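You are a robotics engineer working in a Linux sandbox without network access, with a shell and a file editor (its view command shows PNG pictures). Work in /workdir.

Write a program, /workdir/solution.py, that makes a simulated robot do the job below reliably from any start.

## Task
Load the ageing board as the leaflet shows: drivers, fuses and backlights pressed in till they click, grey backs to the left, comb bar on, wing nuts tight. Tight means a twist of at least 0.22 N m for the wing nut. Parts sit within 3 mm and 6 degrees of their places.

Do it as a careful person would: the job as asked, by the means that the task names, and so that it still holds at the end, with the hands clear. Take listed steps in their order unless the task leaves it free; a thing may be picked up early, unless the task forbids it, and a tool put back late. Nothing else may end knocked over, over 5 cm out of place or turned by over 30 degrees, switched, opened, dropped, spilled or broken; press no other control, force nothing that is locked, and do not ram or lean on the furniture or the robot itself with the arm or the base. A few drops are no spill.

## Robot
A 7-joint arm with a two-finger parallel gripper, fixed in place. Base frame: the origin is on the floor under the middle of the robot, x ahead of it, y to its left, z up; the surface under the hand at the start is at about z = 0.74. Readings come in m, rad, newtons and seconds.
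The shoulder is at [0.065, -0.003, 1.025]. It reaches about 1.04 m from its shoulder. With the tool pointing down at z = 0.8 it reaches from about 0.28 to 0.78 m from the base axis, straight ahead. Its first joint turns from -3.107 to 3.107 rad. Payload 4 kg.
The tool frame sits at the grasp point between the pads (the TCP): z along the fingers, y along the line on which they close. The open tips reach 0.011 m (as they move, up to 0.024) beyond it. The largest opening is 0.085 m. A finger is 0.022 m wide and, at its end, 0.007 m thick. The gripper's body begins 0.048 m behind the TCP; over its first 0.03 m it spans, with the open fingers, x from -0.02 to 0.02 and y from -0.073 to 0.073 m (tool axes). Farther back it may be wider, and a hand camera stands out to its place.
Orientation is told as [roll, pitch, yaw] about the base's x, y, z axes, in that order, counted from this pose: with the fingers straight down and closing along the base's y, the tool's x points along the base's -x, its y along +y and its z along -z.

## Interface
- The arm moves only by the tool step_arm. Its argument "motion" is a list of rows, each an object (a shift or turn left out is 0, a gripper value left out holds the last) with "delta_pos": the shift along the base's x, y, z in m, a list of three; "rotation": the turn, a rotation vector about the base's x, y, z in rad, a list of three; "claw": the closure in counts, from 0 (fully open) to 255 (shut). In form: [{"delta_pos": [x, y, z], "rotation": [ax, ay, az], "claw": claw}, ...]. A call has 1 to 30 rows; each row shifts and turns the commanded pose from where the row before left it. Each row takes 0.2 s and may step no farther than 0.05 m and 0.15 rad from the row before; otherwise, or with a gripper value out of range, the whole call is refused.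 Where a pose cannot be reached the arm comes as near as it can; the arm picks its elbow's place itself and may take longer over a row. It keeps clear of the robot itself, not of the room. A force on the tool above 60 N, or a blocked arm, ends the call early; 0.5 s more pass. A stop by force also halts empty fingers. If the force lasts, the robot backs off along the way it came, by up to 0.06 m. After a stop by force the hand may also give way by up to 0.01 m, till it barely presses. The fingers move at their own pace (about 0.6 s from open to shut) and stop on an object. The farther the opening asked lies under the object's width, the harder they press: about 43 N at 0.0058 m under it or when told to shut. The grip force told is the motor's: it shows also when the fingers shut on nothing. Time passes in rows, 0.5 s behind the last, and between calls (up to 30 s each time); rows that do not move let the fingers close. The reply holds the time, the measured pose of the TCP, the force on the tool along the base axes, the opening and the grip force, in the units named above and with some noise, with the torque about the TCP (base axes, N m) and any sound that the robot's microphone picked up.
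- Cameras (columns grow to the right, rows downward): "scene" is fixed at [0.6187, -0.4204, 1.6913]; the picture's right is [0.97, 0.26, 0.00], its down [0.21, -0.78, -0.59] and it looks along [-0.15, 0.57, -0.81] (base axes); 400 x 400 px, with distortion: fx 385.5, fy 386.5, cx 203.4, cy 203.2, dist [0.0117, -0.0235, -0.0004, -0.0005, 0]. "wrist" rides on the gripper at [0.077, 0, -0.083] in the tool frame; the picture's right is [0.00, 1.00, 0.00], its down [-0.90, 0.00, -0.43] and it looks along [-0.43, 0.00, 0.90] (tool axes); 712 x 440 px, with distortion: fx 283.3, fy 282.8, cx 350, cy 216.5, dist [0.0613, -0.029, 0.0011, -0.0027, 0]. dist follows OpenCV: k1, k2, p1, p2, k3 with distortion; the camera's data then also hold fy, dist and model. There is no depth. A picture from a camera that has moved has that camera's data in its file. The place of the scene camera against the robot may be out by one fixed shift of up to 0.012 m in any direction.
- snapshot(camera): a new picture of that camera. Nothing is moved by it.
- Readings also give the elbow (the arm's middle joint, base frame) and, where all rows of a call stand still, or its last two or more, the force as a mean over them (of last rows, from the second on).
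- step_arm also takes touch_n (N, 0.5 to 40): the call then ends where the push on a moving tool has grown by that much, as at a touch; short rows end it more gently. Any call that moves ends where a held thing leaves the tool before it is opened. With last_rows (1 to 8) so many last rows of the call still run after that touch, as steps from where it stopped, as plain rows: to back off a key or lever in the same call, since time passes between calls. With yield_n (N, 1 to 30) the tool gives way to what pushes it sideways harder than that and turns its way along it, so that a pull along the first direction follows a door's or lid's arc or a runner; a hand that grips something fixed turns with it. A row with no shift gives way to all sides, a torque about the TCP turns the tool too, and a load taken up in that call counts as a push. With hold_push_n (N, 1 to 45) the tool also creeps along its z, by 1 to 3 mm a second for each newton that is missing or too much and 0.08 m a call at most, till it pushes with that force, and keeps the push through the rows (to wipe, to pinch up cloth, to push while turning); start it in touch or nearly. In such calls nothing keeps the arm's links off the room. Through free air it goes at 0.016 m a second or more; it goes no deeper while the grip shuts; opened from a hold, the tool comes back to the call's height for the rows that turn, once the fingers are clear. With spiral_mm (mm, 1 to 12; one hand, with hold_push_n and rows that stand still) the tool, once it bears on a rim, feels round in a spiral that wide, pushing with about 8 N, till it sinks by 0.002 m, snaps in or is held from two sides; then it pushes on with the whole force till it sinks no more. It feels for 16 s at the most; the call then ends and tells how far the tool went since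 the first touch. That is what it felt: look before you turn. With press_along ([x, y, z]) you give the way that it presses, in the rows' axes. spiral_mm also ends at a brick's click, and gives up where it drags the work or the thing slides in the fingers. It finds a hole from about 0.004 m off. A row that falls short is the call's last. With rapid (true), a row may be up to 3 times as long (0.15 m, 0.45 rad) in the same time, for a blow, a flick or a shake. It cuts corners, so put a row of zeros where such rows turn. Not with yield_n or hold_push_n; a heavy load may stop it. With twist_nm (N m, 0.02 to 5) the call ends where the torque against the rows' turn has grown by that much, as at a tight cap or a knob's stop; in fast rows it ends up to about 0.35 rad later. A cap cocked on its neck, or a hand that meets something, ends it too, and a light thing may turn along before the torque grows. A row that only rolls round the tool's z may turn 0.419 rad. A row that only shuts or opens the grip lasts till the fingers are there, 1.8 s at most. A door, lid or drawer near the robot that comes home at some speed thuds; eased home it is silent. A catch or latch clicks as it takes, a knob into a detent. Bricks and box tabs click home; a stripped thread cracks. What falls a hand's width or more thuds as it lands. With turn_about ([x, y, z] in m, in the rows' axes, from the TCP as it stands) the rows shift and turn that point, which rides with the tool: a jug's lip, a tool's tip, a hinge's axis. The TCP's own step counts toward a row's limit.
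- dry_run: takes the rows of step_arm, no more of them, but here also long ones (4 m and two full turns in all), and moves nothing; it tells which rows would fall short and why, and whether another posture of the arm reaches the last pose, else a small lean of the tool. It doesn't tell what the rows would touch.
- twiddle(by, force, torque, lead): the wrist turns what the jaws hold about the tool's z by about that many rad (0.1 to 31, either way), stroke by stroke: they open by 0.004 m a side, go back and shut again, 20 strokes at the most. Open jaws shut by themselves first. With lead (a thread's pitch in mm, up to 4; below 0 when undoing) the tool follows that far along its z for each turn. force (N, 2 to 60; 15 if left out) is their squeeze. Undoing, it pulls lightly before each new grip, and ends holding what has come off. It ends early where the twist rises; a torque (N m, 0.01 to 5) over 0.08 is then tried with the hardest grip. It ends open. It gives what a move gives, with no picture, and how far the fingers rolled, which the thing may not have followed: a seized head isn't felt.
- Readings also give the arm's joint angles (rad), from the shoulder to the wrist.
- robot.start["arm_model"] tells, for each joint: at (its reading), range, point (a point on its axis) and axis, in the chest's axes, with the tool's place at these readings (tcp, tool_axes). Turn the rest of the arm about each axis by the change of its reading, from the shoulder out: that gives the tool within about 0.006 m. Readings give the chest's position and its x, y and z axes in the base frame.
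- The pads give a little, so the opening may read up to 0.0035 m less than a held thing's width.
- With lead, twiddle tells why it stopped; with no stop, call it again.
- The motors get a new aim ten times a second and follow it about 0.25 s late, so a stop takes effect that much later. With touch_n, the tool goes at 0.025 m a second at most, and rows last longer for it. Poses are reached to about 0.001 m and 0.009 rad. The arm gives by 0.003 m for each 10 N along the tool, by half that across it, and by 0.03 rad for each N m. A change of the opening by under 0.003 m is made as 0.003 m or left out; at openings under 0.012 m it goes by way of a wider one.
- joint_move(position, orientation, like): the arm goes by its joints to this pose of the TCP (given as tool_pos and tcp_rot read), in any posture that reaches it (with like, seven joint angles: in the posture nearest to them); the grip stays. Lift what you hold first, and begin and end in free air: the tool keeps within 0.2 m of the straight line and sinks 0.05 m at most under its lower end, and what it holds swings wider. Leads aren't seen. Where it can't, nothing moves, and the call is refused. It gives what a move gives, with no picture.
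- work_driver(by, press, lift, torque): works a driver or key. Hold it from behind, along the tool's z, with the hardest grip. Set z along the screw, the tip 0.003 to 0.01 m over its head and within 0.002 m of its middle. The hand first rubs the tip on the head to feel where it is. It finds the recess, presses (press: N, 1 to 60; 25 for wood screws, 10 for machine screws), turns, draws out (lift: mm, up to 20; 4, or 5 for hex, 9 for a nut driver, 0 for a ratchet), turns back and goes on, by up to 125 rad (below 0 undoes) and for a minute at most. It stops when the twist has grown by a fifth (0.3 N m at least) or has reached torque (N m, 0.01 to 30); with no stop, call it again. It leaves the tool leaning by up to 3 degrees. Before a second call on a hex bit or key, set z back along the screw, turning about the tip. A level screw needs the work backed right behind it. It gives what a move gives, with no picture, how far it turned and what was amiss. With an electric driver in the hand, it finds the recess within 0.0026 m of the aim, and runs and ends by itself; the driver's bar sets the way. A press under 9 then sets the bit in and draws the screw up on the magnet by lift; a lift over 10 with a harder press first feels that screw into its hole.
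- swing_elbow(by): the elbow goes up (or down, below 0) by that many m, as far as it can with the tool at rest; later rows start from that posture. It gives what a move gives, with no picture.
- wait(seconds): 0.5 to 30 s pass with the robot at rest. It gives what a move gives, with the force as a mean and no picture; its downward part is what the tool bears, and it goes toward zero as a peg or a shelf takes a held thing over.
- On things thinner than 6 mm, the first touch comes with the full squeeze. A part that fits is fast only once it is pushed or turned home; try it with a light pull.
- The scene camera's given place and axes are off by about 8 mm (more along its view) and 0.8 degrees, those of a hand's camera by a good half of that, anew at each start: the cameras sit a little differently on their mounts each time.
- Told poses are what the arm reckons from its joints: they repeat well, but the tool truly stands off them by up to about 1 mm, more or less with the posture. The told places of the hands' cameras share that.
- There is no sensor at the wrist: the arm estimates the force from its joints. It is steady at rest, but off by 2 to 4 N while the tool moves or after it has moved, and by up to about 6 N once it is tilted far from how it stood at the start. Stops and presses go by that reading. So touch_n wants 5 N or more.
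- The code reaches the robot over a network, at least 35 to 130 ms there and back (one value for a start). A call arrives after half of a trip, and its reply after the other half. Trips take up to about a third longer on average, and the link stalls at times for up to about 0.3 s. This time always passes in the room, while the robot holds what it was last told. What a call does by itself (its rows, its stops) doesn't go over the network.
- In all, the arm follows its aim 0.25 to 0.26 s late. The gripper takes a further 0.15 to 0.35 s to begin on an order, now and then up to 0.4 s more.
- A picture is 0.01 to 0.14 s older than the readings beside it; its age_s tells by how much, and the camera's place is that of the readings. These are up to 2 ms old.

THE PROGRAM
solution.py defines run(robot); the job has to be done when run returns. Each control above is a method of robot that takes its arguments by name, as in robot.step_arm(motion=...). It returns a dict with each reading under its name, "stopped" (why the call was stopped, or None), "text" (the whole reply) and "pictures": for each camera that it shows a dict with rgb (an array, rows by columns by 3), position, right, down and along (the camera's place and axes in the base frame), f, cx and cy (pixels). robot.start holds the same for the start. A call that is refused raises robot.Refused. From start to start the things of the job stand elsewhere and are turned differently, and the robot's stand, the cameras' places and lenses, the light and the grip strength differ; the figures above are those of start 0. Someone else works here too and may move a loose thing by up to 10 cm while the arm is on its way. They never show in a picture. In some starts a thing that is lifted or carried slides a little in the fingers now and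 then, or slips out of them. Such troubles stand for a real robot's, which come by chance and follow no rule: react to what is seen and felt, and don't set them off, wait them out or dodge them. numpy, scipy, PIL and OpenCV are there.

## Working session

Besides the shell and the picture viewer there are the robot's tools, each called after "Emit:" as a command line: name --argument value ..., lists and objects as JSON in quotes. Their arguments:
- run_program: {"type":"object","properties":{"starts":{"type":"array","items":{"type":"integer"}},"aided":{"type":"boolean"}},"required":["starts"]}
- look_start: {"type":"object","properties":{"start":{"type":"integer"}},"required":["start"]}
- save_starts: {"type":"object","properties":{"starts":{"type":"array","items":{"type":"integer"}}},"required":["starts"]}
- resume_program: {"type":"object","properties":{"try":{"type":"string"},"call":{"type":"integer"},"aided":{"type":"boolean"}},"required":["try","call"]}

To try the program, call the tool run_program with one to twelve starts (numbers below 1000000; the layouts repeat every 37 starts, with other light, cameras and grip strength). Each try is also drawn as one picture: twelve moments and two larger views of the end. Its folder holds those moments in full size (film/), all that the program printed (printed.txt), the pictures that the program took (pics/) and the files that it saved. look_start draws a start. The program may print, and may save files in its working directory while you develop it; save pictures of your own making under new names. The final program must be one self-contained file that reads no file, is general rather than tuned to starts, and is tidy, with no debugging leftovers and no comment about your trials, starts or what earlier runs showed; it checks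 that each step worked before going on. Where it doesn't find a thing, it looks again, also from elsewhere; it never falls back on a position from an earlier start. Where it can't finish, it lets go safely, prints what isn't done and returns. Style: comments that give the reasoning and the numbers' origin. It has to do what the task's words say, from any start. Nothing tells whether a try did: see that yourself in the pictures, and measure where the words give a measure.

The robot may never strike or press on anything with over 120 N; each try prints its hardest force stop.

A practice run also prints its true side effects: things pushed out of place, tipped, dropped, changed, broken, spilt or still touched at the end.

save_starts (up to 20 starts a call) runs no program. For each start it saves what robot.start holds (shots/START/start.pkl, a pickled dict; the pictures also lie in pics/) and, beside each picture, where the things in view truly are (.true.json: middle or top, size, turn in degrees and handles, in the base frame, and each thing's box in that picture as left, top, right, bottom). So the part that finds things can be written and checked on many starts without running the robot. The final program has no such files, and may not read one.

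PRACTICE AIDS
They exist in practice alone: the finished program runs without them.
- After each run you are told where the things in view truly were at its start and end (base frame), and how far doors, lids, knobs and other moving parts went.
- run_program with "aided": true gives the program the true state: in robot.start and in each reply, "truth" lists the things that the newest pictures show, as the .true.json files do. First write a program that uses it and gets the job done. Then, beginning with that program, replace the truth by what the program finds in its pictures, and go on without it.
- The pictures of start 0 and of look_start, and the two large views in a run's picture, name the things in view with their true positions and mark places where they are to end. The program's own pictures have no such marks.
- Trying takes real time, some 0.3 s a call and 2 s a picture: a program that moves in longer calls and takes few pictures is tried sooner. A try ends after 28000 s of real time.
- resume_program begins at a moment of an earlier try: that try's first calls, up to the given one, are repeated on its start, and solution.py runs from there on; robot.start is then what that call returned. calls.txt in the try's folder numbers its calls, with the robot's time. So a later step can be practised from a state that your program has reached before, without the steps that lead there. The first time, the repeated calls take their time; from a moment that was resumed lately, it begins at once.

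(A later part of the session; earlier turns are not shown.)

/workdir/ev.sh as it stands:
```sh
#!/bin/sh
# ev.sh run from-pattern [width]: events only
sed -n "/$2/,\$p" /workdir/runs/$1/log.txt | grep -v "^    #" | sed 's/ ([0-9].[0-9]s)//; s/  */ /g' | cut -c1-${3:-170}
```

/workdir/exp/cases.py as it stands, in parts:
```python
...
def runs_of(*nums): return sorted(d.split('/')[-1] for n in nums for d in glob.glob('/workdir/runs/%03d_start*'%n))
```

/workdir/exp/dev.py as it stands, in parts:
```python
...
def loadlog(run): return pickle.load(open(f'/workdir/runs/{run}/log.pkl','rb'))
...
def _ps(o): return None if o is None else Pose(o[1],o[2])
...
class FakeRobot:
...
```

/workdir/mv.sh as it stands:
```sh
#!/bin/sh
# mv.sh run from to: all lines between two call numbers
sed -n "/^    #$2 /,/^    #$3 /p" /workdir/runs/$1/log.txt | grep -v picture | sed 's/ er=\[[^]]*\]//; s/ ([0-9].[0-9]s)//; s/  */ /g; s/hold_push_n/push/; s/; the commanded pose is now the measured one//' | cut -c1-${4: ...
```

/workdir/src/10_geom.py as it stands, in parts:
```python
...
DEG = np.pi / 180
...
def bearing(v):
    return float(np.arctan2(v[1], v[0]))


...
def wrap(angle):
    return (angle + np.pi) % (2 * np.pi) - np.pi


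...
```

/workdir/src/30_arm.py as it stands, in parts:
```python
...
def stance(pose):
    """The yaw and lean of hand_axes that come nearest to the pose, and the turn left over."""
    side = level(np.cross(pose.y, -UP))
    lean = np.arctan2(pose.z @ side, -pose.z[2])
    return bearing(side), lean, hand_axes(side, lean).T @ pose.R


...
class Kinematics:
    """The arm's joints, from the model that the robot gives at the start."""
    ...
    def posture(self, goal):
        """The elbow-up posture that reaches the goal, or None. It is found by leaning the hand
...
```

```bash
cd /workdir; cat > tr.sh <<'E'
#!/bin/sh
# tr.sh run: troubles only, with the slot
awk '/^==/{s=$0} /^  !!|^FAILED|Traceback/{m=$0; sub(/^.*Trouble\(/,"",m); sub(/; the commanded.*/,"",m); sub(/a move was stopped: stopped in /,"",m); if(m!=last||s!=ls||n>0) {k=s": "m; if(k==pk) c++; else {if(pk) print pn,pk,(c>1?"x"c:""); pk=k;c=1;pn=num}} last=m; ls=s; n=0} /^    #/{num=$1;n++} END{print pn,pk,(c>1?"x"c:"")}' /workdir/runs/$1/log.txt | cut -c1-150
E
chmod +x tr.sh; for s in 0 2 5 6 22 8; do echo "--- $s"; ./tr.sh 023_start$s; done
```

```text
--- 0
#486 == comb bar: 'something keeps the fingers off the comb bar') 
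#619 == left wing nut: 'the left wing nut cannot be gripped where it lies') 
#619 == left wing nut: FAILED left wing nut: the left wing nut cannot be gripped where it lies 
--- 2
#330 == white backlight 3: 'the white backlight 3 does not click') 
#352 == white backlight 3: 'the backlight is not in the fingers as it should be') 
#370 == white backlight 3: 'the backlight is not where it was') 
#402 == white backlight 3: 'the backlight is not in the fingers as it should be') x7
#582 == white backlight 3: 'the white backlight 3 cannot be gripped where it lies') 
#582 == white backlight 3: FAILED white backlight 3: the white backlight 3 cannot be gripped where it lies 
#609 == green backlight 2: 'row 5: the held thing left the tool 
#647 == green backlight 3: 'row 6: the held thing left the tool 
#685 == green backlight 3: 'the backlight is not in the fingers as it should be') x14
#878 == green backlight 3: FAILED green backlight 3: the backlight is not in the fingers as it should be 
--- 5
#84 == white driver: 'row 30: the held thing left the tool 
#290 == fuse of the orange zone: 'row 7: the held thing left the tool 
#356 == fuse of the orange zone: 'the fuse of the orange zone does not click') 
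#401 == fuse of the orange zone: 'the fuse is not where it was') 
#806 == right wing nut: 'the wing nut is not in the fingers as it should be') 
#913 == right wing nut: 'the right wing nut cannot be gripped where it lies') 
#913 == right wing nut: FAILED right wing nut: the right wing nut cannot be gripped where it lies 
--- 6
#414 == green backlight 3: 'row 5: the held thing left the tool 
#564 == left wing nut: 'row 5: the held thing left the tool 
#587 == left wing nut: 'the wing nut is not in the fingers as it should be') 
#683 == left wing nut: 'the left wing nut cannot be gripped where it lies') 
#683 == left wing nut: FAILED left wing nut: the left wing nut cannot be gripped where it lies 
#789 == right wing nut: 'the right wing nut cannot be gripped where it lies') 
#789 == right wing nut: FAILED right wing nut: the right wing nut cannot be gripped where it lies 
--- 22
#213 == orange driver: 'row 5: the held thing left the tool 
#809 == right wing nut: 'the right wing nut cannot be gripped where it lies') 
#809 == right wing nut: FAILED right wing nut: the right wing nut cannot be gripped where it lies 
--- 8
#86 == white driver: 'row 23: the held thing left the tool 
#144 == green driver: 'row 4: the held thing left the tool 
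```

```bash
cd /workdir && for s in 3 7; do echo "--- $s"; ./tr.sh 023_start$s; done; for s in 0 22; do echo "--- $s"; ./ev.sh 023_start$s '== left wing' 190 | grep -v "cannot be gripped\|recovered\|examine\|board_near\|line_up" | head -14; done
```

```text
--- 3
#191 == white driver: 'the white driver does not click') 
#309 == green driver: 'something keeps the fingers off the driver') x7
#453 == orange driver: 'the driver is not in the fingers as it should be') x15
#1027 == orange driver: FAILED orange driver: the driver is not in the fingers as it should be 
#1038 == fuse of the white zone: 'something keeps the fingers off the fuse') 
#1071 == fuse of the white zone: 'the fuse of the white zone does not click') 
#1126 == fuse of the white zone: 'row 6: the arm was blocked (hand on something outside) 
#1127 == fuse of the white zone: 'row 6: the force on the tool passed its limit at 60 N (the readings are from after the stop) 
#1187 == fuse of the white zone: 'the fuse of the white zone was not found') 
#1187 == fuse of the white zone: FAILED fuse of the white zone: the fuse of the white zone was not found 
#1191 == fuse of the green zone: 'the fuse is not where it was') 
#1207 == fuse of the green zone: 'the fuse is not in the fingers as it should be') 
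#1242 == fuse of the green zone: 'the fuse of the green zone does not click') 
#1255 == fuse of the green zone: 'the fuse is not in the fingers as it should be') 
#1416 == fuse of the green zone: 'the fuse of the green zone cannot be gripped where it lies') 
#1416 == fuse of the green zone: FAILED fuse of the green zone: the fuse of the green zone cannot be gripped where it lies 
#1420 == fuse of the orange zone: 'row 6: the force on the tool passed its limit at 60 N (the readings are from after the stop) 
#1453 == fuse of the orange zone: 'the fuse of the orange zone does not click') 
#1551 == fuse of the orange zone: 'the fuse of the orange zone cannot be gripped where it lies') 
#1551 == fuse of the orange zone: FAILED fuse of the orange zone: the fuse of the orange zone cannot be gripped where it lies 
--- 7
#140 == green driver: 'row 21: the held thing left the tool 
#217 == fuse of the white zone: 'the fuse is not in the fingers as it should be') x3
#287 == fuse of the white zone: 'the fuse of the white zone does not click') 
#408 == fuse of the white zone: 'the fuse of the white zone cannot be gripped where it lies') 
#408 == fuse of the white zone: FAILED fuse of the white zone: the fuse of the white zone cannot be gripped where it lies 
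#417 == fuse of the green zone: 'the fuse is not in the fingers as it should be') 
#431 == fuse of the green zone: 'something keeps the fingers off the fuse') 
#445 == fuse of the green zone: 'the fuse is not in the fingers as it should be') x2
#474 == fuse of the green zone: 'something keeps the fingers off the fuse') 
#509 == fuse of the green zone: 'the fuse of the green zone does not click') 
#522 == fuse of the green zone: 'the fuse is not in the fingers as it should be') x9
#868 == fuse of the green zone: FAILED fuse of the green zone: the fuse is not in the fingers as it should be 
#875 == fuse of the orange zone: 'the fuse is not where it was') 
#888 == fuse of the orange zone: 'the fuse is not in the fingers as it should be') x10
#1043 == fuse of the orange zone: 'the fuse is not where it was') x2
#1065 == fuse of the orange zone: 'the fuse is not in the fingers as it should be') x3
#1095 == fuse of the orange zone: FAILED fuse of the orange zone: the fuse is not in the fingers as it should be 
#1102 == white backlight 1: 'the backlight is not where it was') 
#1141 == white backlight 1: 'the white backlight 1 does not click') 
#1317 == white backlight 1: 'the white backlight 1 cannot be gripped where it lies') 
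#1317 == white backlight 1: FAILED white backlight 1: the white backlight 1 cannot be gripped where it lies 
--- 0
== left wing nut
 plan NONE [700.1 -78.1 751.5] [ 67.3 -17.7 89.5]
 match #517 white wing nut g=1 n=0 score 0.88 [700. -78.1 751.3] [ 67.3 -17.6 89.4] 
 plan NONE [700. -78.1 751.3] [ 67.3 -17.6 89.4]
 match #524 white wing nut g=1 n=0 score 0.89 [700.1 -78. 751.5] [ 67.3 -18.1 90. ] 
 plan NONE [700.1 -78. 751.5] [ 67.3 -18.1 90. ]
 match #531 white wing nut g=1 n=0 score 0.87 [699.8 -78.1 751.5] [ 67.1 -17.5 89.8] 
 plan NONE [699.8 -78.1 751.5] [ 67.1 -17.5 89.8]
 match #538 white wing nut g=1 n=0 score 0.86 [700. -78.1 751.7] [ 67.2 -17.1 89.7] 
 plan NONE [700. -78.1 751.7] [ 67.2 -17.1 89.7]
 match #545 white wing nut g=1 n=0 score 0.87 [699.9 -78.1 751.7] [ 67.3 -17.5 90.3] 
 plan NONE [699.9 -78.1 751.7] [ 67.3 -17.5 90.3]
 match #552 white wing nut g=1 n=0 score 0.88 [699.9 -78.1 751.7] [ 67.4 -17.6 89.6] 
 plan NONE [699.9 -78.1 751.7] [ 67.4 -17.6 89.6]
--- 22
== left wing nut
 plan wing nut w=38 open=48 pick yaw 30 lean -10 -> stage yaw -92 lean 68 at [358. 441. 742.] tilt 12 hand [ -0. -21.3 13.7]
 refit #582 wing nut share 0.68 moved [0.1 0. 0.1] rot [0. 0. 0.] 
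 in_hand #591 foot d(tool)=[-0.4 0.3 -0.3] rot [-0. 0.2 0.1] shares 0.43/0.54 
 match #597 white wing nut g=1 n=0 score 0.81 [360.3 441.9 739.7] [-129.7 -0. -0.1] TRUTH wing nut d=[-0.3 0.1 0.2] tilt 0/0 yaw 50.0
 plan wing nut w=38 open=48 pick yaw 90 lean -0 -> HOME yaw 1 lean -0 at [508. -10. 857.] tilt 0 hand [ 0. -0. 28.5]
 refit #603 wing nut share 0.67 moved [0.1 0. 0.1] rot [ 0. -0. -0.] TRUTH wing nut d=[-0.5 0.1 0.1] tilt 0/0 yaw 50.0
 in_hand #611 foot d(tool)=[-0.2 0.1 -0.1] rot [-0. -0.1 -0. ] shares 0.81/0.83 TRUTH wing nut d=[ 0.1 0.5 -0.3] tilt 0/0 yaw -90.0
 seat left wing nut True d=[-0.4 0.2 6.9]
 tighten True
== right wing nut
 plan wing nut w=38 open=48 pick yaw 34 lean -10 -> stage yaw 0 lean -10 at [366. 448. 748.] tilt 90 hand [ 0. 21.7 13.4]
 refit #692 wing nut share 0.63 moved [ 0.1 -0.3 0.1] rot [0. 0. 0.2] TRUTH wing nut d=[ 92.8 458.3 115.7] tilt 0/90 yaw -92.0
 in_hand #701 foot d(tool)=[-0.1 0. 0.1] rot [ 0.1 -0.2 -0.1] shares 0.85/0.88 TRUTH wing nut d=[ 148.4 -449.7 85.4] tilt 0/90 yaw -92.0
```

```bash
cd /workdir && ./ev.sh 023_start22 '== right wing' 190 | sed -n 5,8p; ./ev.sh 023_start5 '== right wing' 190 | grep -v "cannot be gripped\|recovered\|examine\|board_near\|line_up" | head -10; echo;  ./ev.sh 023_start6 '== left wing' 190 | grep -v "cannot be gripped\|recovered\|examine\|board_near\|line_up" | head -14;  ./ev.sh 023_start6 '== right wing' 190 | head -3; grep -h "plan wing" runs/023_start{0,2,5,8}/log.txt | cut -c1-130
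```

```text
 examine for white wing nut at [360. 440. 748.]
 match #707 white wing nut g=1 n=0 score 0.77 [367.7 446.3 747.7] [-38.6 17.5 90.3] TRUTH wing nut d=[ 146.6 -448.4 120.3] tilt 0/90 yaw -92.0
 match #707 white wing nut g=54 n=31 score 0.76 [367.7 446.3 747.7] [-38.7 17.5 90.2] TRUTH wing nut d=[ 146.6 -448.4 120.3] tilt 0/90 yaw -92.0
 match #707 white wing nut g=174 n=0 score 0.21 [297.7 499.6 758.5] [ -47.1 -6. -108.6] TRUTH wing nut d=[ 203. -515.9 112.7] tilt 0/108 yaw -92.0
== right wing nut
 plan wing nut w=38 open=43 pick yaw -17 lean -30 -> stage yaw 0 lean -31 at [410. 78. 748.] tilt 90 hand [-0. 18.3 3.7]
 refit #803 wing nut share 0.55 moved [0.2 0.1 0.2] rot [0. 0.1 0.2] 
 !! Job.pick: Trouble('the wing nut is not in the fingers as it should be')
 match #811 white wing nut g=1 n=0 score 0.46 [552.3 21.2 746.9] [ 77.1 4.7 100.9] 
 match #811 white wing nut g=54 n=29 score 0.79 [553.5 20.3 747.4] [ 75.1 -16.7 89.3] 
 plan NONE [553.5 20.3 747.4] [ 75.1 -16.7 89.3]
 match #818 white wing nut g=1 n=0 score 0.77 [553.4 20.2 747.6] [ 75. -17.1 89.4] 
 match #818 white wing nut g=54 n=26 score 0.77 [553.4 20.2 747.6] [ 75. -17. 89.3] 
 match #818 white wing nut g=174 n=0 score 0.27 [459.3 -49.9 745.8] [12.7 9.6 96.5] 

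== left wing nut
 plan wing nut w=38 open=48 pick yaw -69 lean 45 -> stage yaw 89 lean -32 at [ 302. -579. 741.] tilt 12 hand [-0. 16.7 22.1]
 refit #560 wing nut share 0.91 moved [0.2 0. 0. ] rot [-0. 0. -0.2] TRUTH wing nut d=[ 34.6 179. 0.9] tilt 82/89 yaw 77.0
 !! Job.pick: Trouble('a move was stopped: stopped in row 5: the held thing left the tool; the commanded pose is now the measured one')
 match #569 white wing nut g=1 n=0 score 0.20 [ 347.7 -499.8 749.2] [157.6 4.1 96.6] TRUTH wing nut d=[ 33.4 179.6 1. ] tilt 82/97 yaw 77.0
 match #569 white wing nut g=54 n=24 score 0.84 [ 353.3 -489.9 747.6] [159.1 -5.7 89. ] TRUTH wing nut d=[ 28.1 169.4 1.2] tilt 82/89 yaw 77.0
 plan NONE [ 353.3 -489.9 747.6] [159.1 -5.7 89. ]
 match #576 white wing nut g=1 n=0 score 0.86 [ 353.2 -489.8 748. ] [158.9 -5.8 89.4] TRUTH wing nut d=[ 28.2 169.4 0.9] tilt 82/89 yaw 77.0
 plan wing nut w=38 open=43 pick yaw -57 lean -20 -> stage yaw 0 lean 12 at [ 304. -588. 752.] tilt 121 hand [ 0. 24.2 1.4]
 refit #584 wing nut share 0.87 moved [ 0.1 -0.3 0.1] rot [-0. 0. -0.1] 
 !! Job.pick: Trouble('the wing nut is not in the fingers as it should be')
 match #595 white wing nut g=1 n=0 score 0.87 [ 355.9 -486.5 747.3] [157.2 -6. 88.8] TRUTH wing nut d=[ 25.1 166.2 1.5] tilt 82/89 yaw 77.0
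 plan NONE [ 355.9 -486.5 747.3] [157.2 -6. 88.8]
 match #602 white wing nut g=1 n=0 score 0.88 [ 355.8 -486.4 747.5] [156.8 -6.3 89.4] TRUTH wing nut d=[ 25.2 166.1 1.4] tilt 82/89 yaw 77.0
== right wing nut
 plan NONE [ 375.1 -309.9 747. ] [77.4 22.7 81.3]
 recovered likely [ 375.1 -309.9 747. ] [77.4 22.7 81.3]
  plan wing nut w=38 open=48 pick yaw -2 lean -10 -> stage yaw 31 lean 68 at [578. -81. 742.] tilt 12 hand [-0.  21.6 13.7] (1.8s)
  plan wing nut w=38 open=48 pick yaw 30 lean -0 -> HOME yaw 31 lean -0 at [635. 155. 858.] tilt 0 hand [ 0.   0.  28.5] (0.1s)
  plan wing nut w=38 open=48 pick yaw -64 lean -40 -> stage yaw -92 lean 37 at [ 322. -519.  741.] tilt 12 hand [-0.  21.  20.1] (
  plan wing nut w=38 open=48 pick yaw -87 lean 0 -> HOME yaw -10 lean 0 at [509.  89. 857.] tilt 0 hand [-0.   0.  28.5] (0.1s)
  plan wing nut w=38 open=48 pick yaw 34 lean 0 -> HOME yaw 20 lean 1 at [ 508. -191.  857.] tilt 0 hand [ 0.  -0.2 30.9] (0.1s)
  plan wing nut w=38 open=48 pick yaw 82 lean 40 -> stage yaw -58 lean -38 at [421.  78. 741.] tilt 12 hand [-0.  19.7 19.9] (3.6s
  plan wing nut w=38 open=48 pick yaw -59 lean 0 -> HOME yaw 1 lean -0 at [402. 388. 857.] tilt 0 hand [ 0.   0.  28.5] (0.1s)
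  plan wing nut w=38 open=43 pick yaw -17 lean -30 -> stage yaw 0 lean -31 at [410.  78. 748.] tilt 90 hand [-0.  18.3  3.7] (1.9s
  plan wing nut w=38 open=48 pick yaw 14 lean 60 -> stage yaw 0 lean -30 at [440. 160. 740.] tilt 0 hand [-0.  14.1 27.9] (2.4s)
  plan wing nut w=38 open=48 pick yaw 1 lean 0 -> HOME yaw -4 lean -0 at [401. 458. 858.] tilt 0 hand [-0.   0.  28.5] (0.1s)
  plan wing nut w=38 open=48 pick yaw 86 lean -40 -> stage yaw 0 lean 38 at [ 698. -120.  742.] tilt 12 hand [-0.  19.6 20. ] (4.9
  plan wing nut w=38 open=48 pick yaw -0 lean -0 -> HOME yaw 22 lean -0 at [599. 260. 858.] tilt 0 hand [ 0.  -0.  28.5] (0.1s)
```

```bash
cd /workdir && ./mv.sh 023_start5 802 808 170; grep "match.*wing" runs/023_start5/log.txt | head -3 | cut -c1-110; ./mv.sh 023_start6 583 589 170; echo; ./ev.sh 023_start3 '== orange driver' 190 | head -12;  ./mv.sh 023_start3 450 455
```

```text
 #802 6 t=1508 p=[554. 23.6 800.8] e=[ 0.1 -0.2 -0.4] F=[1.95 0.17 0.03] Tz=0.15 w=42.5 ['stops so far: 1, the hardest at 95 N']
 refit #803 wing nut share 0.55 moved [0.2 0.1 0.2] rot [0. 0.1 0.2] 
 #804 4 t=1509 p=[554. 23.2 791.4] e=[-0.1 -0.6 -0.1] F=[2.42 0.72 0.75] Tz=0.28 w=42.5 ['stops so far: 1, the hardest at 95 N']
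 #805 7{'touch_n': 12} t=1511 p=[554.1 23.3 765.7] e=[ 0.1 -0.1 -0.8] F=[1.3 1. 0.8] Tz=0.21 w=42.5 ['stops so far: 1, the hardest at 95 N']
 #806 2 t=1513 p=[554.1 23.2 766.6] e=[ 0.1 -0.2 0.1] F=[1.48 1.35 2.65] Tz=0.12 w=15.5 ['stops so far: 1, the hardest at 95 N']
 !! Job.pick: Trouble('the wing nut is not in the fingers as it should be')
 #807 2 t=1514 p=[554.1 23.2 766.6] e=[ 0.1 -0.2 0.1] F=[1.96 0.98 4.14] Tz=0.15 w=15.5 ['stops so far: 1, the hardest at 95 N']
 #808 2 t=1515 p=[551.4 18.1 764.4] e=[-2.6 -5.3 -2.1] F=[-1.24 -4.47 3.19] Tz=0.33 w=43.1 ['stops so far: 1, the hardest at 95 N']
  match #66 white wing nut g=54 n=34 score 0.78 [510.7  93.5 748. ] [ 0.6  0.2 89.9]  (0.9s)
  match #72 white wing nut g=54 n=32 score 0.76 [550.4  24.1 747.9] [75.7  0.6 89.3]  (0.8s)
  match #72 white wing nut g=174 n=0 score 0.24 [469.7 -53.1 742.1] [100.7   1.6 -83.3]  (1.7s)
 #583 5 t=1034 p=[ 359.1 -491.5 807. ] e=[-0.1 -0.6 0.1] F=[ 0.3 -0.45 -0.68] Tz=0.04 w=42.9 
 refit #584 wing nut share 0.87 moved [ 0.1 -0.3 0.1] rot [-0. 0. -0.1] 
 #585 4 t=1036 p=[ 358.3 -490.5 797.2] e=[-0. 0.4 0.1] F=[ 1.79 -0.23 -0.72] Tz=0.05 w=42.9 
 #586 7{'touch_n': 12} t=1038 p=[ 356.2 -490.2 771.4] e=[ 0.3 -0.3 -0.8] F=[ 0.2 -2.1 0.4] Tz=0.0 w=42.9 
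 #587 2 t=1040 p=[ 356.5 -493.7 778.7] e=[ 0.6 -3.8 6.5] F=[-0.54 -2.87 5.53] Tz=-0.07 w=0.0 
 !! Job.pick: Trouble('the wing nut is not in the fingers as it should be')
 #588 3 t=1041 p=[ 356.4 -493.2 778.8] e=[ 0.5 -3.3 5. ] F=[-1.54 -3.52 5.97] Tz=-0.07 w=0.0 
 #589 3 t=1042 p=[ 355.8 -492.3 778.8] e=[-0.1 -2.4 3.2] F=[-1.55 -3.64 4.27] Tz=-0.07 w=0.0 

== orange driver
 plan driver w=30 open=40 pick yaw 70 lean 0 -> stage yaw -60 lean -1 at [594. -74. 746.] tilt 90 hand [ 0.2 18. 15. ]
 refit #429 driver share 1.00 moved [0.2 0. 0.1] rot [-0.1 0. 0. ] TRUTH orange dr d=[0.3 0.1 0.3] tilt 90/91 yaw 59.0
 in_hand #435 foot d(tool)=[0.1 0.3 0.3] rot [-0. 0.6 0.1] shares 0.88/0.91 TRUTH orange dr d=[ 0.8 -0. 0.9] tilt 89/90 yaw -56.0
 examine for orange driver at [580. -80. 746.]
 match #441 orange driver g=1 n=0 score 0.94 [598. -75.1 746.7] [-56.4 0.6 92.1] TRUTH orange dr d=[0.4 0.3 0.8] tilt 90/92 yaw -57.0
 plan driver w=24 open=34 pick yaw -138 lean -35 -> HOME yaw 29 lean 57 at [539. 170. 763.] tilt 0 hand [-0. 23.9 23.9]
 refit #448 driver share 1.00 moved [0.7 1.4 0.2] rot [-0. 0.1 0.1] TRUTH orange dr d=[-0.4 -1.1 0.6] tilt 90/92 yaw -57.0
 !! Job.pick: Trouble('the driver is not in the fingers as it should be')
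 recovered likely [421.6 -52.4 747.5] [-5.6 -0.8 92. ]
 examine for orange driver at [420. -67. 747.]
 match #458 orange driver g=1 n=0 score 0.07 [425.6 -53.6 748.6] [-3.8 -2.8 92.3] TRUTH orange dr d=[161.4 -14.6 -1. ] tilt 90/92 yaw -57.0
 #450 10 t=759 p=[417.9 -82.8 809.5] e=[-160.6 5.1 4.6] F=[ 0.2 0.6 -1.1] Tz=-0.09 w=34.0 ['out of reach, approached as far as the arm can: row 1 (row 1: joint 6, 7 at its end (1 is at the shoulder); 
 #451 10 t=760 p=[418.1 -83.4 808.7] e=[-160.3 4.4 13.8] F=[ 0.1 -0.8 0.5] Tz=-0.04 w=34.0 ['out of reach, approached as far as the arm can: row 1 (row 1: joint 6, 7 at its end (1 is at the shoulder);
 #452 10{'touch_n': 12} t=762 p=[418.3 -83.2 770. ] e=[ 0.4 -0.1 0.1] F=[0.6 0.4 1.6] Tz=0.0 w=34.0 
 #453 2 t=764 p=[418.3 -83.1 769.9] e=[ 0.4 -0. -0. ] F=[0.64 0.44 1.66] Tz=0.02 w=0.0 
 !! Job.pick: Trouble('the driver is not in the fingers as it should be')
 #454 2 t=765 p=[418.3 -83.1 769.9] e=[ 0.4 -0. -0. ] F=[0.66 0.43 1.65] Tz=0.02 w=0.0 
 #455 2 t=766 p=[418.3 -83.1 769.9] e=[ 0.4 -0. -0. ] F=[0.66 0.41 1.65] Tz=0.02 w=34.0 
```

```bash
cd /workdir && ./mv.sh 023_start3 443 450 420 | cut -c1-420; grep -c "out of reach" runs/023_start*/log.txt; grep -n "out of reach" runs/023_start3/log.txt | awk '{print $2}' | tr '\n' ' ' | cut -c1-600
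```

```text
 #444 8 t=752 p=[ 462.6 -144.3 816.4] e=[0.2 0.5 0.2] F=[-0.52 0.44 -0.18] Tz=0.0 w=85.3 
 match #441 orange driver g=1 n=0 score 0.94 [598. -75.1 746.7] [-56.4 0.6 92.1] TRUTH orange dr d=[0.4 0.3 0.8] tilt 90/92 yaw -57.0
 plan driver w=24 open=34 pick yaw -138 lean -35 -> HOME yaw 29 lean 57 at [539. 170. 763.] tilt 0 hand [-0. 23.9 23.9]
 #446 25 t=756 p=[418. -82. 809.9] e=[-159.7 7.3 5.2] F=[-0.3 -1.2 0.6] Tz=-0.06 w=34.0 ['out of reach, approached as far as the arm can: row 14 (row 14: joint 6, 7 at its end (1 is at the shoulder); short by 0.005 m and 0.035 rad)']
 #447 10 t=757 p=[417.8 -82.9 809.5] e=[-159.9 6.4 4.8] F=[0.1 0. 0.7] Tz=-0.04 w=34.0 ['out of reach, approached as far as the arm can: row 1 (row 1: joint 6, 7 at its end (1 is at the shoulder); short by 0.023 m and 0.14 rad)']
 refit #448 driver share 1.00 moved [0.7 1.4 0.2] rot [-0. 0.1 0.1] TRUTH orange dr d=[-0.4 -1.1 0.6] tilt 90/92 yaw -57.0
 #449 11 t=758 p=[417.5 -81.8 809.4] e=[-161. 6.1 4.5] F=[ 0.6 -0.6 0.9] Tz=-0.04 w=34.0 ['out of reach, approached as far as the arm can: row 1 (row 1: joint 6, 7 at its end (1 is at the shoulder); short by 0.017 m and 0.122 rad)']
 #450 10 t=759 p=[417.9 -82.8 809.5] e=[-160.6 5.1 4.6] F=[ 0.2 0.6 -1.1] Tz=-0.09 w=34.0 ['out of reach, approached as far as the arm can: row 1 (row 1: joint 6, 7 at its end (1 is at the shoulder); short by 0.023 m and 0.122 rad)']
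runs/023_start0/log.txt:0
runs/023_start2/log.txt:0
runs/023_start22/log.txt:0
runs/023_start3/log.txt:269
runs/023_start5/log.txt:0
runs/023_start6/log.txt:0
runs/023_start7/log.txt:160
runs/023_start8/log.txt:26
#174 #175 #177 #226 #227 #229 #281 #283 #305 #307 #308 #317 #319 #320 #329 #331 #340 #342 #343 #344 #353 #355 #356 #365 #367 #368 #377 #379 #380 #434 #436 #446 #447 #449 #450 #451 #463 #465 #487 #488 #490 #491 #492 #504 #506 #528 #529 #531 #532 #533 #545 #547 #569 #570 #572 #573 #574 #586 #588 #610 #611 #613 #614 #615 #627 #629 #651 #652 #654 #655 #656 #668 #670 #692 #693 #695 #696 #697 #709 #711 #733 #734 #736 #737 #738 #750 #752 #774 #775 #777 #778 #779 #791 #793 #815 #816 #818 #819 #820 #832 #834 #856 #857 #859 #860 #861 #873 #875 #897 #898 #900 #901 #902 #914 #916 #938 #939 #941 #942 #943 
```

```bash
cd /workdir && python - <<'E'
exec(open('exp/dev.py').read())
for e in loadlog('023_start3'):
    if 400<e['n']<470: print(e['n'],np.round(e['q'],2),'yaw %.0f lean %.0f'%(wrap(stance(_ps(e['tool']))[0]-bearing(_ps(e['tool']).p))/DEG,stance(_ps(e['tool']))[1]/DEG), Kinematics(FakeRobot(3).start).posture(_ps(e['tool'])))
k=Kinematics(FakeRobot(3).start); print(k.low,k.high)
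E
```

```text
402 [ 0.96  1.22  1.66  2.19  1.67 -1.31 -2.  ] yaw -9 lean 15 [ 0.128  0.496  0.077  2.168  0.075  0.223 -0.271]
404 [ 0.64  1.23  1.57  1.92  1.65 -1.35 -1.97] yaw 0 lean 15 [-0.162  0.611 -0.006  1.897 -0.002  0.371  0.025]
406 [ 0.49  1.17  1.61  2.18  1.66 -1.36 -1.56] yaw 10 lean 15 [-0.468  0.507 -0.096  2.151 -0.072  0.232  0.323]
408 [ 0.05  1.28  0.99  2.3   0.92 -1.89 -0.45] yaw 31 lean 60 [-0.719  0.968 -0.093  2.272  0.977 -1.033  0.145]
416 [ 0.96  1.28  1.15  0.98  2.42 -1.82 -2.42] yaw 20 lean -32 [0.588 1.077 0.05  0.959 0.082 1.641 0.218]
425 [ 0.96  1.25  1.16  0.99  2.42 -1.83 -2.41] yaw 19 lean -30 [0.581 1.045 0.046 0.966 0.077 1.649 0.223]
429 [ 0.2   1.11  1.01  1.21  2.23 -1.29 -1.35] yaw 71 lean 0 [-0.228  0.936  0.008  1.187 -0.013  1.034  1.265]
435 [ 0.48  1.48  1.76  1.53  1.66 -1.78 -3.06] yaw -48 lean -1 [-0.172  0.799 -0.004  1.503 -0.013  0.853 -0.807]
441 [ 0.93  1.42  1.83  2.2   1.61 -1.58 -1.99] yaw -10 lean 15 [ 0.13   0.495  0.081  2.177  0.075  0.207 -0.274]
443 [ 0.63  1.41  1.75  1.93  1.54 -1.58 -1.97] yaw 0 lean 15 [-0.168  0.612 -0.01   1.899 -0.008  0.365  0.031]
445 [ 0.47  1.35  1.78  2.18  1.6  -1.62 -1.55] yaw 9 lean 15 [-0.474  0.507 -0.102  2.153 -0.08   0.228  0.329]
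448 [ 0.36  1.49  1.83  2.06  1.79 -2.05 -3.06] yaw -84 lean -16 [-0.539  0.582 -0.118  2.031 -0.335  0.657 -0.937]
458 [ 1.05  1.21  1.88  2.44  1.96 -1.46 -1.87] yaw -13 lean 5 [ 0.104  0.321  0.005  2.411  0.054  0.331 -0.308]
460 [ 0.71  1.22  1.74  2.2   1.87 -1.48 -1.79] yaw -0 lean 5 [-0.198  0.438 -0.009  2.167 -0.002  0.454  0.034]
462 [ 0.47  1.1   1.79  2.43  1.96 -1.38 -1.33] yaw 13 lean 5 [-0.528  0.328 -0.038  2.397 -0.043  0.339  0.374]
464 [ 1.89  1.27  2.47  2.1   2.1  -2.05 -1.77] yaw 0 lean 15 [ 1.058 -0.024 -0.04   2.083  0.064  0.83  -0.21 ]
466 [ 1.89  1.27  2.47  2.09  2.09 -2.06 -1.78] yaw -0 lean 15 [ 1.06  -0.016 -0.039  2.073  0.06   0.831 -0.212]
468 [ 1.64  1.09  1.87  1.51  1.86 -1.68 -2.34] yaw 1 lean 15 [ 0.908  0.435  0.003  1.481  0.03   0.96  -0.094]
[-3.054 -2.199 -3.054  0.035 -3.054 -2.042 -3.054] [3.054 2.199 3.054 2.531 3.054 2.042 3.054]
```

```bash
cd /workdir && python - <<'E'
exec(open('exp/dev.py').read())
np.set_printoptions(precision=2)
for run in runs_of(23):
    k=Kinematics(FakeRobot(int(run.split('start')[1])).start); L=loadlog(run); dev=[]
    for e in L:
        q=k.posture(_ps(e['tool'])); dev.append(np.abs(q-e['q']).max() if q is not None else -1)
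    dev=np.array(dev); q3=np.abs([e['q'][2] for e in L])
    print(run,'dev pct',np.percentile(dev,[50,90,100]),'q3',np.percentile(q3,[50,90,100]))
    bad=np.nonzero(dev>1.3)[0]
    if len(bad):
        for e in L[max(0,bad[0]-4):bad[0]+2]:
            t=_ps(e['tool']); print('   ',e['n'],np.round(e['q'],2),'yaw %.0f lean %.0f'%(wrap(stance(t)[0]-bearing(t.p))/DEG,stance(t)[1]/DEG),k.posture(t))
E
```

```text
023_start0 dev pct [0.51 0.85 3.15] q3 [0.43 0.84 0.97]
    118 [ 0.87  0.95 -0.97  1.52  0.9   1.05 -0.63] yaw 8 lean 5 [ 1.38  0.72 -0.01  1.55  0.01  0.79  0.03]
    120 [ 1.76  1.09 -0.3   1.33  1.3   1.23 -2.34] yaw -61 lean 50 [ 1.97  1.06  0.09  1.35  1.01  1.01 -2.23]
    128 [-0.16  1.06 -0.74  1.5  -0.01  1.06 -1.15] yaw -76 lean -41 [ 0.19  0.91 -0.09  1.51 -0.57  1.19 -0.7 ]
    137 [-0.15  1.01 -0.73  1.5  -0.03  1.08 -1.16] yaw -76 lean -40 [ 0.2   0.87 -0.09  1.51 -0.56  1.21 -0.72]
    141 [ 0.2   0.94 -0.34  2.38  2.33  1.25 -3.06] yaw -25 lean 55 [ 0.52  0.89  0.1   2.39 -0.7  -1.   -0.2 ]
    149 [ 0.33  1.29 -0.83  0.79  0.74  1.92 -0.13] yaw 19 lean -36 [0.59 1.16 0.05 0.82 0.09 1.78 0.22]
023_start2 dev pct [0.77 1.15 1.66] q3 [0.77 1.14 1.52]
    96 [-0.22  1.06  0.92  2.    0.29 -0.3  -1.29] yaw -31 lean 49 [-0.51  0.89  0.43  2.   -0.72 -0.41 -0.07]
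    102 [-1.19  0.68 -0.38  1.81  0.57  0.49 -0.57] yaw -8 lean 15 [-0.92  0.63  0.02  1.82  0.02  0.42 -0.08]
    104 [-1.35  0.84 -0.45  1.47  0.51  0.67 -0.29] yaw -0 lean 15 [-1.1   0.78 -0.01  1.49 -0.03  0.61  0.12]
    106 [-1.6   0.73 -0.5   1.75  0.53  0.52 -0.18] yaw 8 lean 15 [-1.32  0.66 -0.06  1.76 -0.07  0.47  0.34]
    108 [-2.02  1.48 -1.3   1.37  0.62  0.77  1.14] yaw 60 lean 50 [-1.54  1.04 -0.09  1.39 -1.03  0.98  2.24]
    117 [-0.88  0.91 -0.72  1.91 -0.17  0.72 -1.12] yaw -94 lean -40 [-0.48  0.76 -0.1   1.93 -0.75  0.92 -0.57]
023_start22 dev pct [0.89 1.37 2.94] q3 [0.87 1.22 1.32]
    132 [ 0.76  0.82 -0.39  1.75  1.36  0.66  1.22] yaw 149 lean -31 [1.17 0.78 0.25 1.77 0.76 0.31 1.63]
    138 [ 0.87  0.7  -0.17  1.6   0.19  0.77 -0.39] yaw -8 lean 5 [ 0.98  0.69  0.01  1.61  0.02  0.76 -0.25]
    140 [ 0.72  0.85 -0.18  1.28  0.18  0.94 -0.19] yaw 0 lean 5 [ 0.81  0.84  0.    1.29  0.    0.93 -0.07]
    142 [ 0.54  0.68 -0.2   1.65  0.18  0.74 -0.08] yaw 8 lean 5 [ 0.66  0.66 -0.01  1.66 -0.    0.73  0.08]
    144 [-0.19  1.32 -1.11  1.62  0.43  0.45  1.16] yaw 60 lean 50 [ 0.33  0.95 -0.09  1.64 -1.24  0.84  2.41]
    153 [-0.64  0.81 -0.06  1.75 -0.59  1.09 -0.56] yaw -81 lean -40 [-0.66  0.81 -0.09  1.75 -0.57  1.08 -0.58]
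023_start3 dev pct [2.36 2.87 3.53] q3 [1.7  2.14 2.48]
    161 [ 1.34  0.78 -0.73  1.69  0.72  0.86 -0.88] yaw -9 lean 5 [ 1.8   0.64  0.01  1.71  0.03  0.7  -0.31]
    163 [ 1.23  0.91 -0.73  1.4   0.7   1.   -0.6 ] yaw 0 lean 5 [ 1.61  0.78  0.    1.42  0.01  0.85 -0.11]
    165 [ 0.99  0.76 -0.76  1.75  0.71  0.83 -0.57] yaw 9 lean 5 [ 1.46  0.62 -0.01  1.77  0.01  0.67  0.04]
    167 [ 1.43  0.83  0.14  2.16  0.83 -0.82 -0.24] yaw 30 lean 50 [ 1.25  0.83 -0.11  2.15  0.74 -0.69 -0.06]
    176 [ 1.09  1.09  1.55  1.54  2.09 -2.05 -3.06] yaw -54 lean -28 [ 0.34  0.61 -0.07  1.52 -0.31  1.38 -0.67]
    194 [ 1.8   0.93  1.54  2.1   2.07 -1.18 -2.34] yaw -10 lean 5 [ 0.89  0.4   0.    2.07  0.04  0.6  -0.34]
023_start5 dev pct [0.74 1.26 3.26] q3 [0.58 0.99 1.61]
    127 [ 1.75  1.06 -0.36  1.12  0.61  1.5   0.41] yaw 58 lean -30 [1.95 1.03 0.08 1.13 0.27 1.4  0.62]
    133 [ 1.63  0.54 -0.49  2.16  1.    0.43 -1.37] yaw -12 lean 15 [ 2.1   0.48  0.15  2.18  0.15  0.25 -0.56]
    135 [ 1.31  0.66 -0.59  1.95  0.9   0.52 -0.96] yaw -0 lean 15 [ 1.75  0.57  0.04  1.97  0.06  0.34 -0.2 ]
    137 [ 1.1   0.51 -0.54  2.25  0.97  0.3  -0.89] yaw 11 lean 15 [ 1.48  0.44 -0.03  2.27  0.    0.17  0.06]
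    139 [ 1.77  1.24 -0.73  2.21  2.03  1.82 -2.99] yaw -33 lean 65 [ 2.37  1.03  0.09  2.23 -1.23 -1.09 -0.15]
    147 [-0.19  1.21 -1.31  1.67  0.8   1.07 -2.  ] yaw -82 lean -26 [ 0.39  0.73 -0.1   1.7  -0.46  0.91 -0.93]
023_start6 dev pct [0.5  0.95 2.09] q3 [0.35 0.73 1.35]
    93 [-1.37  0.44  0.03  2.31 -0.66  0.2   1.09] yaw 12 lean 15 [-1.54  0.45 -0.19  2.3  -0.15  0.16  0.57]
    95 [-0.6   0.57  0.39  2.05 -0.58  0.35  0.47] yaw -9 lean 15 [-0.86  0.55  0.03  2.04  0.02  0.29 -0.1 ]
    97 [-0.8   0.7   0.39  1.75 -0.57  0.53  0.59] yaw -0 lean 15 [-1.07  0.68 -0.02  1.74 -0.03  0.46  0.13]
    99 [-1.1   0.58  0.26  1.99 -0.61  0.4   0.88] yaw 9 lean 15 [-1.35  0.58 -0.09  1.98 -0.09  0.33  0.4 ]
    101 [-0.34  0.39  0.22  2.43 -0.65  0.09  0.5 ] yaw -12 lean 15 [-0.58  0.4  -0.08  2.41  0.73  0.1  -0.88]
    103 [-0.58  0.51  0.27  2.16 -0.64  0.28  0.73] yaw -0 lean 15 [-0.82  0.5  -0.05  2.15 -0.04  0.23  0.14]
023_start7 dev pct [2.43 2.95 3.55] q3 [1.61 1.86 2.42]
    101 [ 0.95  1.3  -1.03  0.96  0.5   1.45 -1.28] yaw -59 lean -30 [ 1.26  1.09 -0.08  0.98 -0.35  1.42 -0.81]
    107 [ 1.11  0.91 -1.07  1.74  1.    1.03 -1.12] yaw -9 lean 5 [ 1.73  0.61  0.01  1.77  0.03  0.68 -0.32]
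    109 [ 1.01  1.02 -1.07  1.47  1.    1.14 -0.81] yaw -0 lean 5 [ 1.54  0.74  0.    1.5   0.01  0.82 -0.12]
    111 [ 0.73  0.9  -1.11  1.82  1.02  1.   -0.83] yaw 9 lean 5 [ 1.38  0.58 -0.01  1.84  0.01  0.63  0.03]
    113 [ 0.47  1.38 -1.24  2.18  2.5   0.65 -1.25] yaw 31 lean 50 [ 1.15  0.82 -0.1   2.2   0.77 -0.74 -0.03]
    122 [-0.27  1.16 -0.9   1.38  0.19  1.18 -1.24] yaw -71 lean -40 [ 0.12  0.95 -0.09  1.4  -0.51  1.27 -0.69]
023_start8 dev pct [0.55 2.13 3.07] q3 [0.53 1.08 1.27]
    161 [ 1.21  1.12 -0.88  1.16  0.93  1.08 -0.62] yaw 0 lean 9 [ 1.58  0.94  0.01  1.19  0.02  0.86 -0.1 ]
    167 [ 1.61  1.04 -0.63  1.13  0.88  1.13 -1.57] yaw -52 lean 15 [ 1.93  0.94  0.1   1.14  0.18  0.94 -1.19]
    169 [ 1.39  1.   -0.64  1.22  0.89  1.05 -1.43] yaw -41 lean 15 [ 1.74  0.9   0.11  1.24  0.16  0.84 -1.  ]
    171 [ 1.34  0.79 -0.63  1.7   0.95  0.84 -1.69] yaw -41 lean 15 [ 1.81  0.69  0.13  1.73  0.23  0.59 -1.12]
    175 [ 1.23  1.16 -0.59  2.1   2.9   1.25 -2.58] yaw -1 lean 65 [ 1.72  1.03  0.1   2.11 -0.17 -1.12 -0.1 ]
    183 [ 0.53  1.16 -0.56  0.86  0.46  1.7  -0.18] yaw 8 lean -27 [0.73 1.09 0.02 0.87 0.02 1.64 0.06]
```

```bash
cd /workdir && ./mv.sh 023_start2 303 331 175 | cut -c1-175; ./ev.sh 023_start2 '== white backlight 3' 170 | sed -n 9,34p | grep -v "recovered\|examine"
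```

```text
 refit #303 backlight share 0.91 moved [-0.6 1.4 0.1] rot [-0.2 0. 0.2] TRUTH white plu d=[ 0.5 -0.5 1.1] tilt 1/0 yaw -89.0
== white backlight 3
 plan backlight w=3 open=14 pick yaw -31 lean -0 -> HOME yaw -0 lean 0 at [509. 1. 763.] tilt 0 hand [ 5. -0. 95.5]
 #304 4 t=542 p=[513.4 27.7 940. ] e=[-0.3 -0.8 0.2] F=[-1.07 -0.11 -0.23] Tz=0.02 w=14.0 
 #305 15 t=545 p=[551.3 335.1 939.5] e=[-0.1 -0.2 -0.3] F=[-0.73 -2.56 0.29] Tz=-0.02 w=14.0 
 #306 5 t=547 p=[550.9 335.2 874.4] e=[-0.5 -0.1 -0.2] F=[ 0.43 -0.3 1.46] Tz=-0.01 w=14.0 
 refit #307 backlight share 0.96 moved [-0.7 -0.9 0.1] rot [1.5 0. 0.3] TRUTH white plu d=[-0.7 -0.4 -0.7] tilt 2/2 yaw -90.0
 #308 4 t=548 p=[550.4 331.6 865.2] e=[-0.4 -0.8 0.6] F=[0.32 0.32 1.16] Tz=0.02 w=14.0 
 #309 7{'touch_n': 12} t=550 p=[550.9 332.8 839.1] e=[ 0.2 -0.1 -0.5] F=[-0.4 -0.4 1.9] Tz=0.13 w=14.0 
 #310 2 t=552 p=[551. 332.9 839.2] e=[ 0.3 0. -0.4] F=[-0.34 -0.4 2.09] Tz=0.12 w=2.8 
 #311 7 t=554 p=[550.8 332. 879.2] e=[ 0.1 0.2 -0.4] F=[-0.48 0.01 -0.18] Tz=0.05 w=2.8 
 #312 6 t=556 p=[550.7 331.7 999.7] e=[-0. -0.2 -0.1] F=[-1.04 0.7 0.75] Tz=0.02 w=2.8 
 #313 16 t=559 p=[514.3 0.9 999.4] e=[ 0.1 -0.1 -0.4] F=[ 0.36 0. -0.1 ] Tz=0.04 w=2.8 
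 #314 6 t=561 p=[514. 1.4 878.4] e=[-0.2 0.4 -0. ] F=[ 0.54 -0.07 0.74] Tz=0.1 w=2.8 
 in_hand #315 foot d(tool)=[10.8 0.2 -0.3] rot [-0.2 8.2 -0.1] shares 0.51/0.73 TRUTH white plu d=[-4.5 -0.1 -5.7] tilt 3/8 yaw -90.0
 board_near #315 d=[-0.4 1. 1.2]
 #316 4 t=563 p=[516.8 1.9 871.2] e=[ 0.1 -0. 0.1] F=[-0.18 -0.84 1.19] Tz=0.09 w=2.8 
 line_up tool home [516.7 1.9 859.1]
 #317 4{'touch_n': 8} t=564 p=[517.2 2.3 870.9] e=[ 0.5 0.4 11.8] F=[-0.7 -0.6 1.1] Tz=0.09 w=2.8 ['touch']
 #318 5{'push': 12, 'spiral_mm': 3} t=581 p=[518.6 2.1 870.2] e=[ 1.9 0.2 -0.7] F=[ 0.42 -0.22 7.85] Tz=-0.11 w=2.8 ['the tool went since the first touch: [0.0011, 0.0007, -0.
 #319 5{'push': 20} t=583 p=[521.8 1.8 869.1] e=[ 3.2 -0.3 2.5] F=[-1.53 -0.25 17.16] Tz=-0.04 w=2.8 
 #320 5{'push': 30} t=584 p=[526.7 2.3 866.8] e=[8.1 0.2 5.6] F=[ 2.01 -0.38 26.77] Tz=-0.04 w=2.8 
 #321 5{'push': 36, 'spiral_mm': 4} t=601 p=[528.9 3.6 865.6] e=[10.3 1.5 11.1] F=[ 2.16 -0.87 8.59] Tz=0.04 w=2.8 ['the tool went since the first touch: [0.0023, 0.0013, -0.0
 seat white backlight 3 True d=[12.2 1.7 6.5]
 #322 3 t=602 p=[528.8 3.4 865.7] e=[-0.1 -0.2 1. ] F=[ 0.51 -0.83 2.45] Tz=0.03 w=2.8 
 #323 2 t=604 p=[527.9 4. 863.6] e=[-1. 0.4 -1.1] F=[ 0.91 -0.26 0.5 ] Tz=0.1 w=14.0 
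 #324 6 t=605 p=[527.9 4.1 898.9] e=[-1. 0.5 -0.8] F=[ 0.42 -0.52 -1.86] Tz=-0.17 w=14.0 
 #325 16 t=609 p=[508.4 1.7 892.8] e=[-0.6 0.6 0.2] F=[ 0.13 -1.64 0.31] Tz=-0.03 w=0.0 
 #326 6{'touch_n': 8} t=611 p=[508.8 1.4 869.6] e=[-0. 0.2 -1. ] F=[-1.2 -1.1 3.3] Tz=-0.01 w=0.0 
 #327 5{'push': 38} t=612 p=[508.5 1.8 840.4] e=[ -0.3 0.6 -30.2] F=[-0.71 -1.01 2.46] Tz=0.16 w=0.0 
 #328 5{'push': 45} t=614 p=[508.9 1.6 809.9] e=[ 0.1 0.4 -29.4] F=[-0.49 -0.7 2.4 ] Tz=0.02 w=0.0 
 #329 8 t=616 p=[508.5 1.3 805.2] e=[-0.3 0.1 1. ] F=[-0.66 0.32 2.28] Tz=0.03 w=0.0 
 #330 6 t=618 p=[508.3 1.2 840.8] e=[-0.2 -0.1 0.6] F=[-1.19 0.4 0.25] Tz=0.0 w=0.0 
 push_home False
 !! Job.secure: Trouble('the white backlight 3 does not click')
 #331 6 t=620 p=[508.3 1.8 876.3] e=[-0.1 0.5 1. ] F=[-1.49 0.46 -1.56] Tz=-0.11 w=0.0 
 !! Job.secure: Trouble('the white backlight 3 does not click')
 match #335 white backlight g=1 n=0 score 0.20 [509.4 1.4 760.5] [ 0.4 -0.2 -0. ] TRUTH white plu d=[-0.2 26.5 4. ] tilt 1/0 yaw -89.0
 match #335 white backlight g=12 n=16 score 0.30 [536.9 -28.4 760.9] [-90. -5.1 -1.7] TRUTH white plu d=[-29.1 52.6 3.8] tilt 1/5 yaw -89.0
 match #335 white backlight g=132 n=0 score 0.51 [448.3 63. 737.8] [-177.6 0.2 135.5] TRUTH white plu d=[ 60.8 -38.8 98.5] tilt 0/135 yaw -90.0
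 match #341 white backlight g=12 n=61 score 0.40 [448.2 115.9 769.2] [179.8 10.5 -89.7] TRUTH white plu d=[ 60. -19.4 36.6] tilt 0/90 yaw -90.0
 match #341 white backlight g=132 n=0 score 0.69 [493.8 -92.1 756.9] [ -0.4 0.8 -15.5] TRUTH white plu d=[ 14.6 108.8 9.2] tilt 1/16 yaw -89.0
 plan backlight w=3 open=14 pick yaw 7 lean 0 -> HOME yaw -0 lean 1 at [509. 1. 763.] tilt 0 hand [ 4.7 -0. 95.5]
 refit #349 backlight share 0.80 moved [ 1.7 1. -0.1] rot [0.2 0.1 0.2] TRUTH white plu d=[ 12.9 107.8 9.3] tilt 1/15 yaw -89.0
 !! Job.pick: Trouble('the backlight is not in the fingers as it should be')
 match #357 white backlight g=1 n=0 score 0.36 [494.5 -91. 756.4] [ -0.2 0.3 -16.1] TRUTH white plu d=[ 14.3 107.2 9.8] tilt 1/16 yaw -89.0
 match #357 white backlight g=12 n=22 score 0.21 [399.7 -71.8 765.1] [-89.8 2.4 -91.8] TRUTH white plu d=[66.8 99.5 43.2] tilt 1/92 yaw -89.0
 match #357 white backlight g=132 n=0 score 0.60 [434.8 -30.5 764.6] [-33.6 -82.7 -56.4] TRUTH white plu d=[74. 16.1 39.4] tilt 1/86 yaw -89.0
 plan NONE [434.8 -30.5 764.6] [-33.6 -82.7 -56.4]
 match #364 white backlight g=1 n=0 score 0.34 [434.7 -30. 770. ] [ 4.6 -84.7 -95.2] TRUTH white plu d=[73.8 15.5 37.4] tilt 1/90 yaw -89.0
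 match #364 white backlight g=12 n=60 score -0.11 [418. 28.2 757. ] [-89.8 -2.9 -83.4] TRUTH white plu d=[48.8 -0.6 45.1] tilt 1/83 yaw -89.0
 match #364 white backlight g=132 n=0 score 0.58 [311.7 87.9 816.7] [-148.7 44.7 -66.9] TRUTH white plu d=[185.9 5.5 -22.6] tilt 0/74 yaw -90.0
 plan backlight w=38 open=48 pick yaw -60 lean -45 -> HOME yaw 91 lean 32 at [509. 1. 763.] tilt 0 hand [ -0. -14.1 86.5]
 refit #370 backlight share 0.00 moved [-1.2 -0.2 -0. ] rot [-0.1 -0. -0.4] TRUTH white plu d=[187.1 5.8 -22.6] tilt 0/74 yaw -90.0
 !! Job.pick: Trouble('the backlight is not where it was')
```

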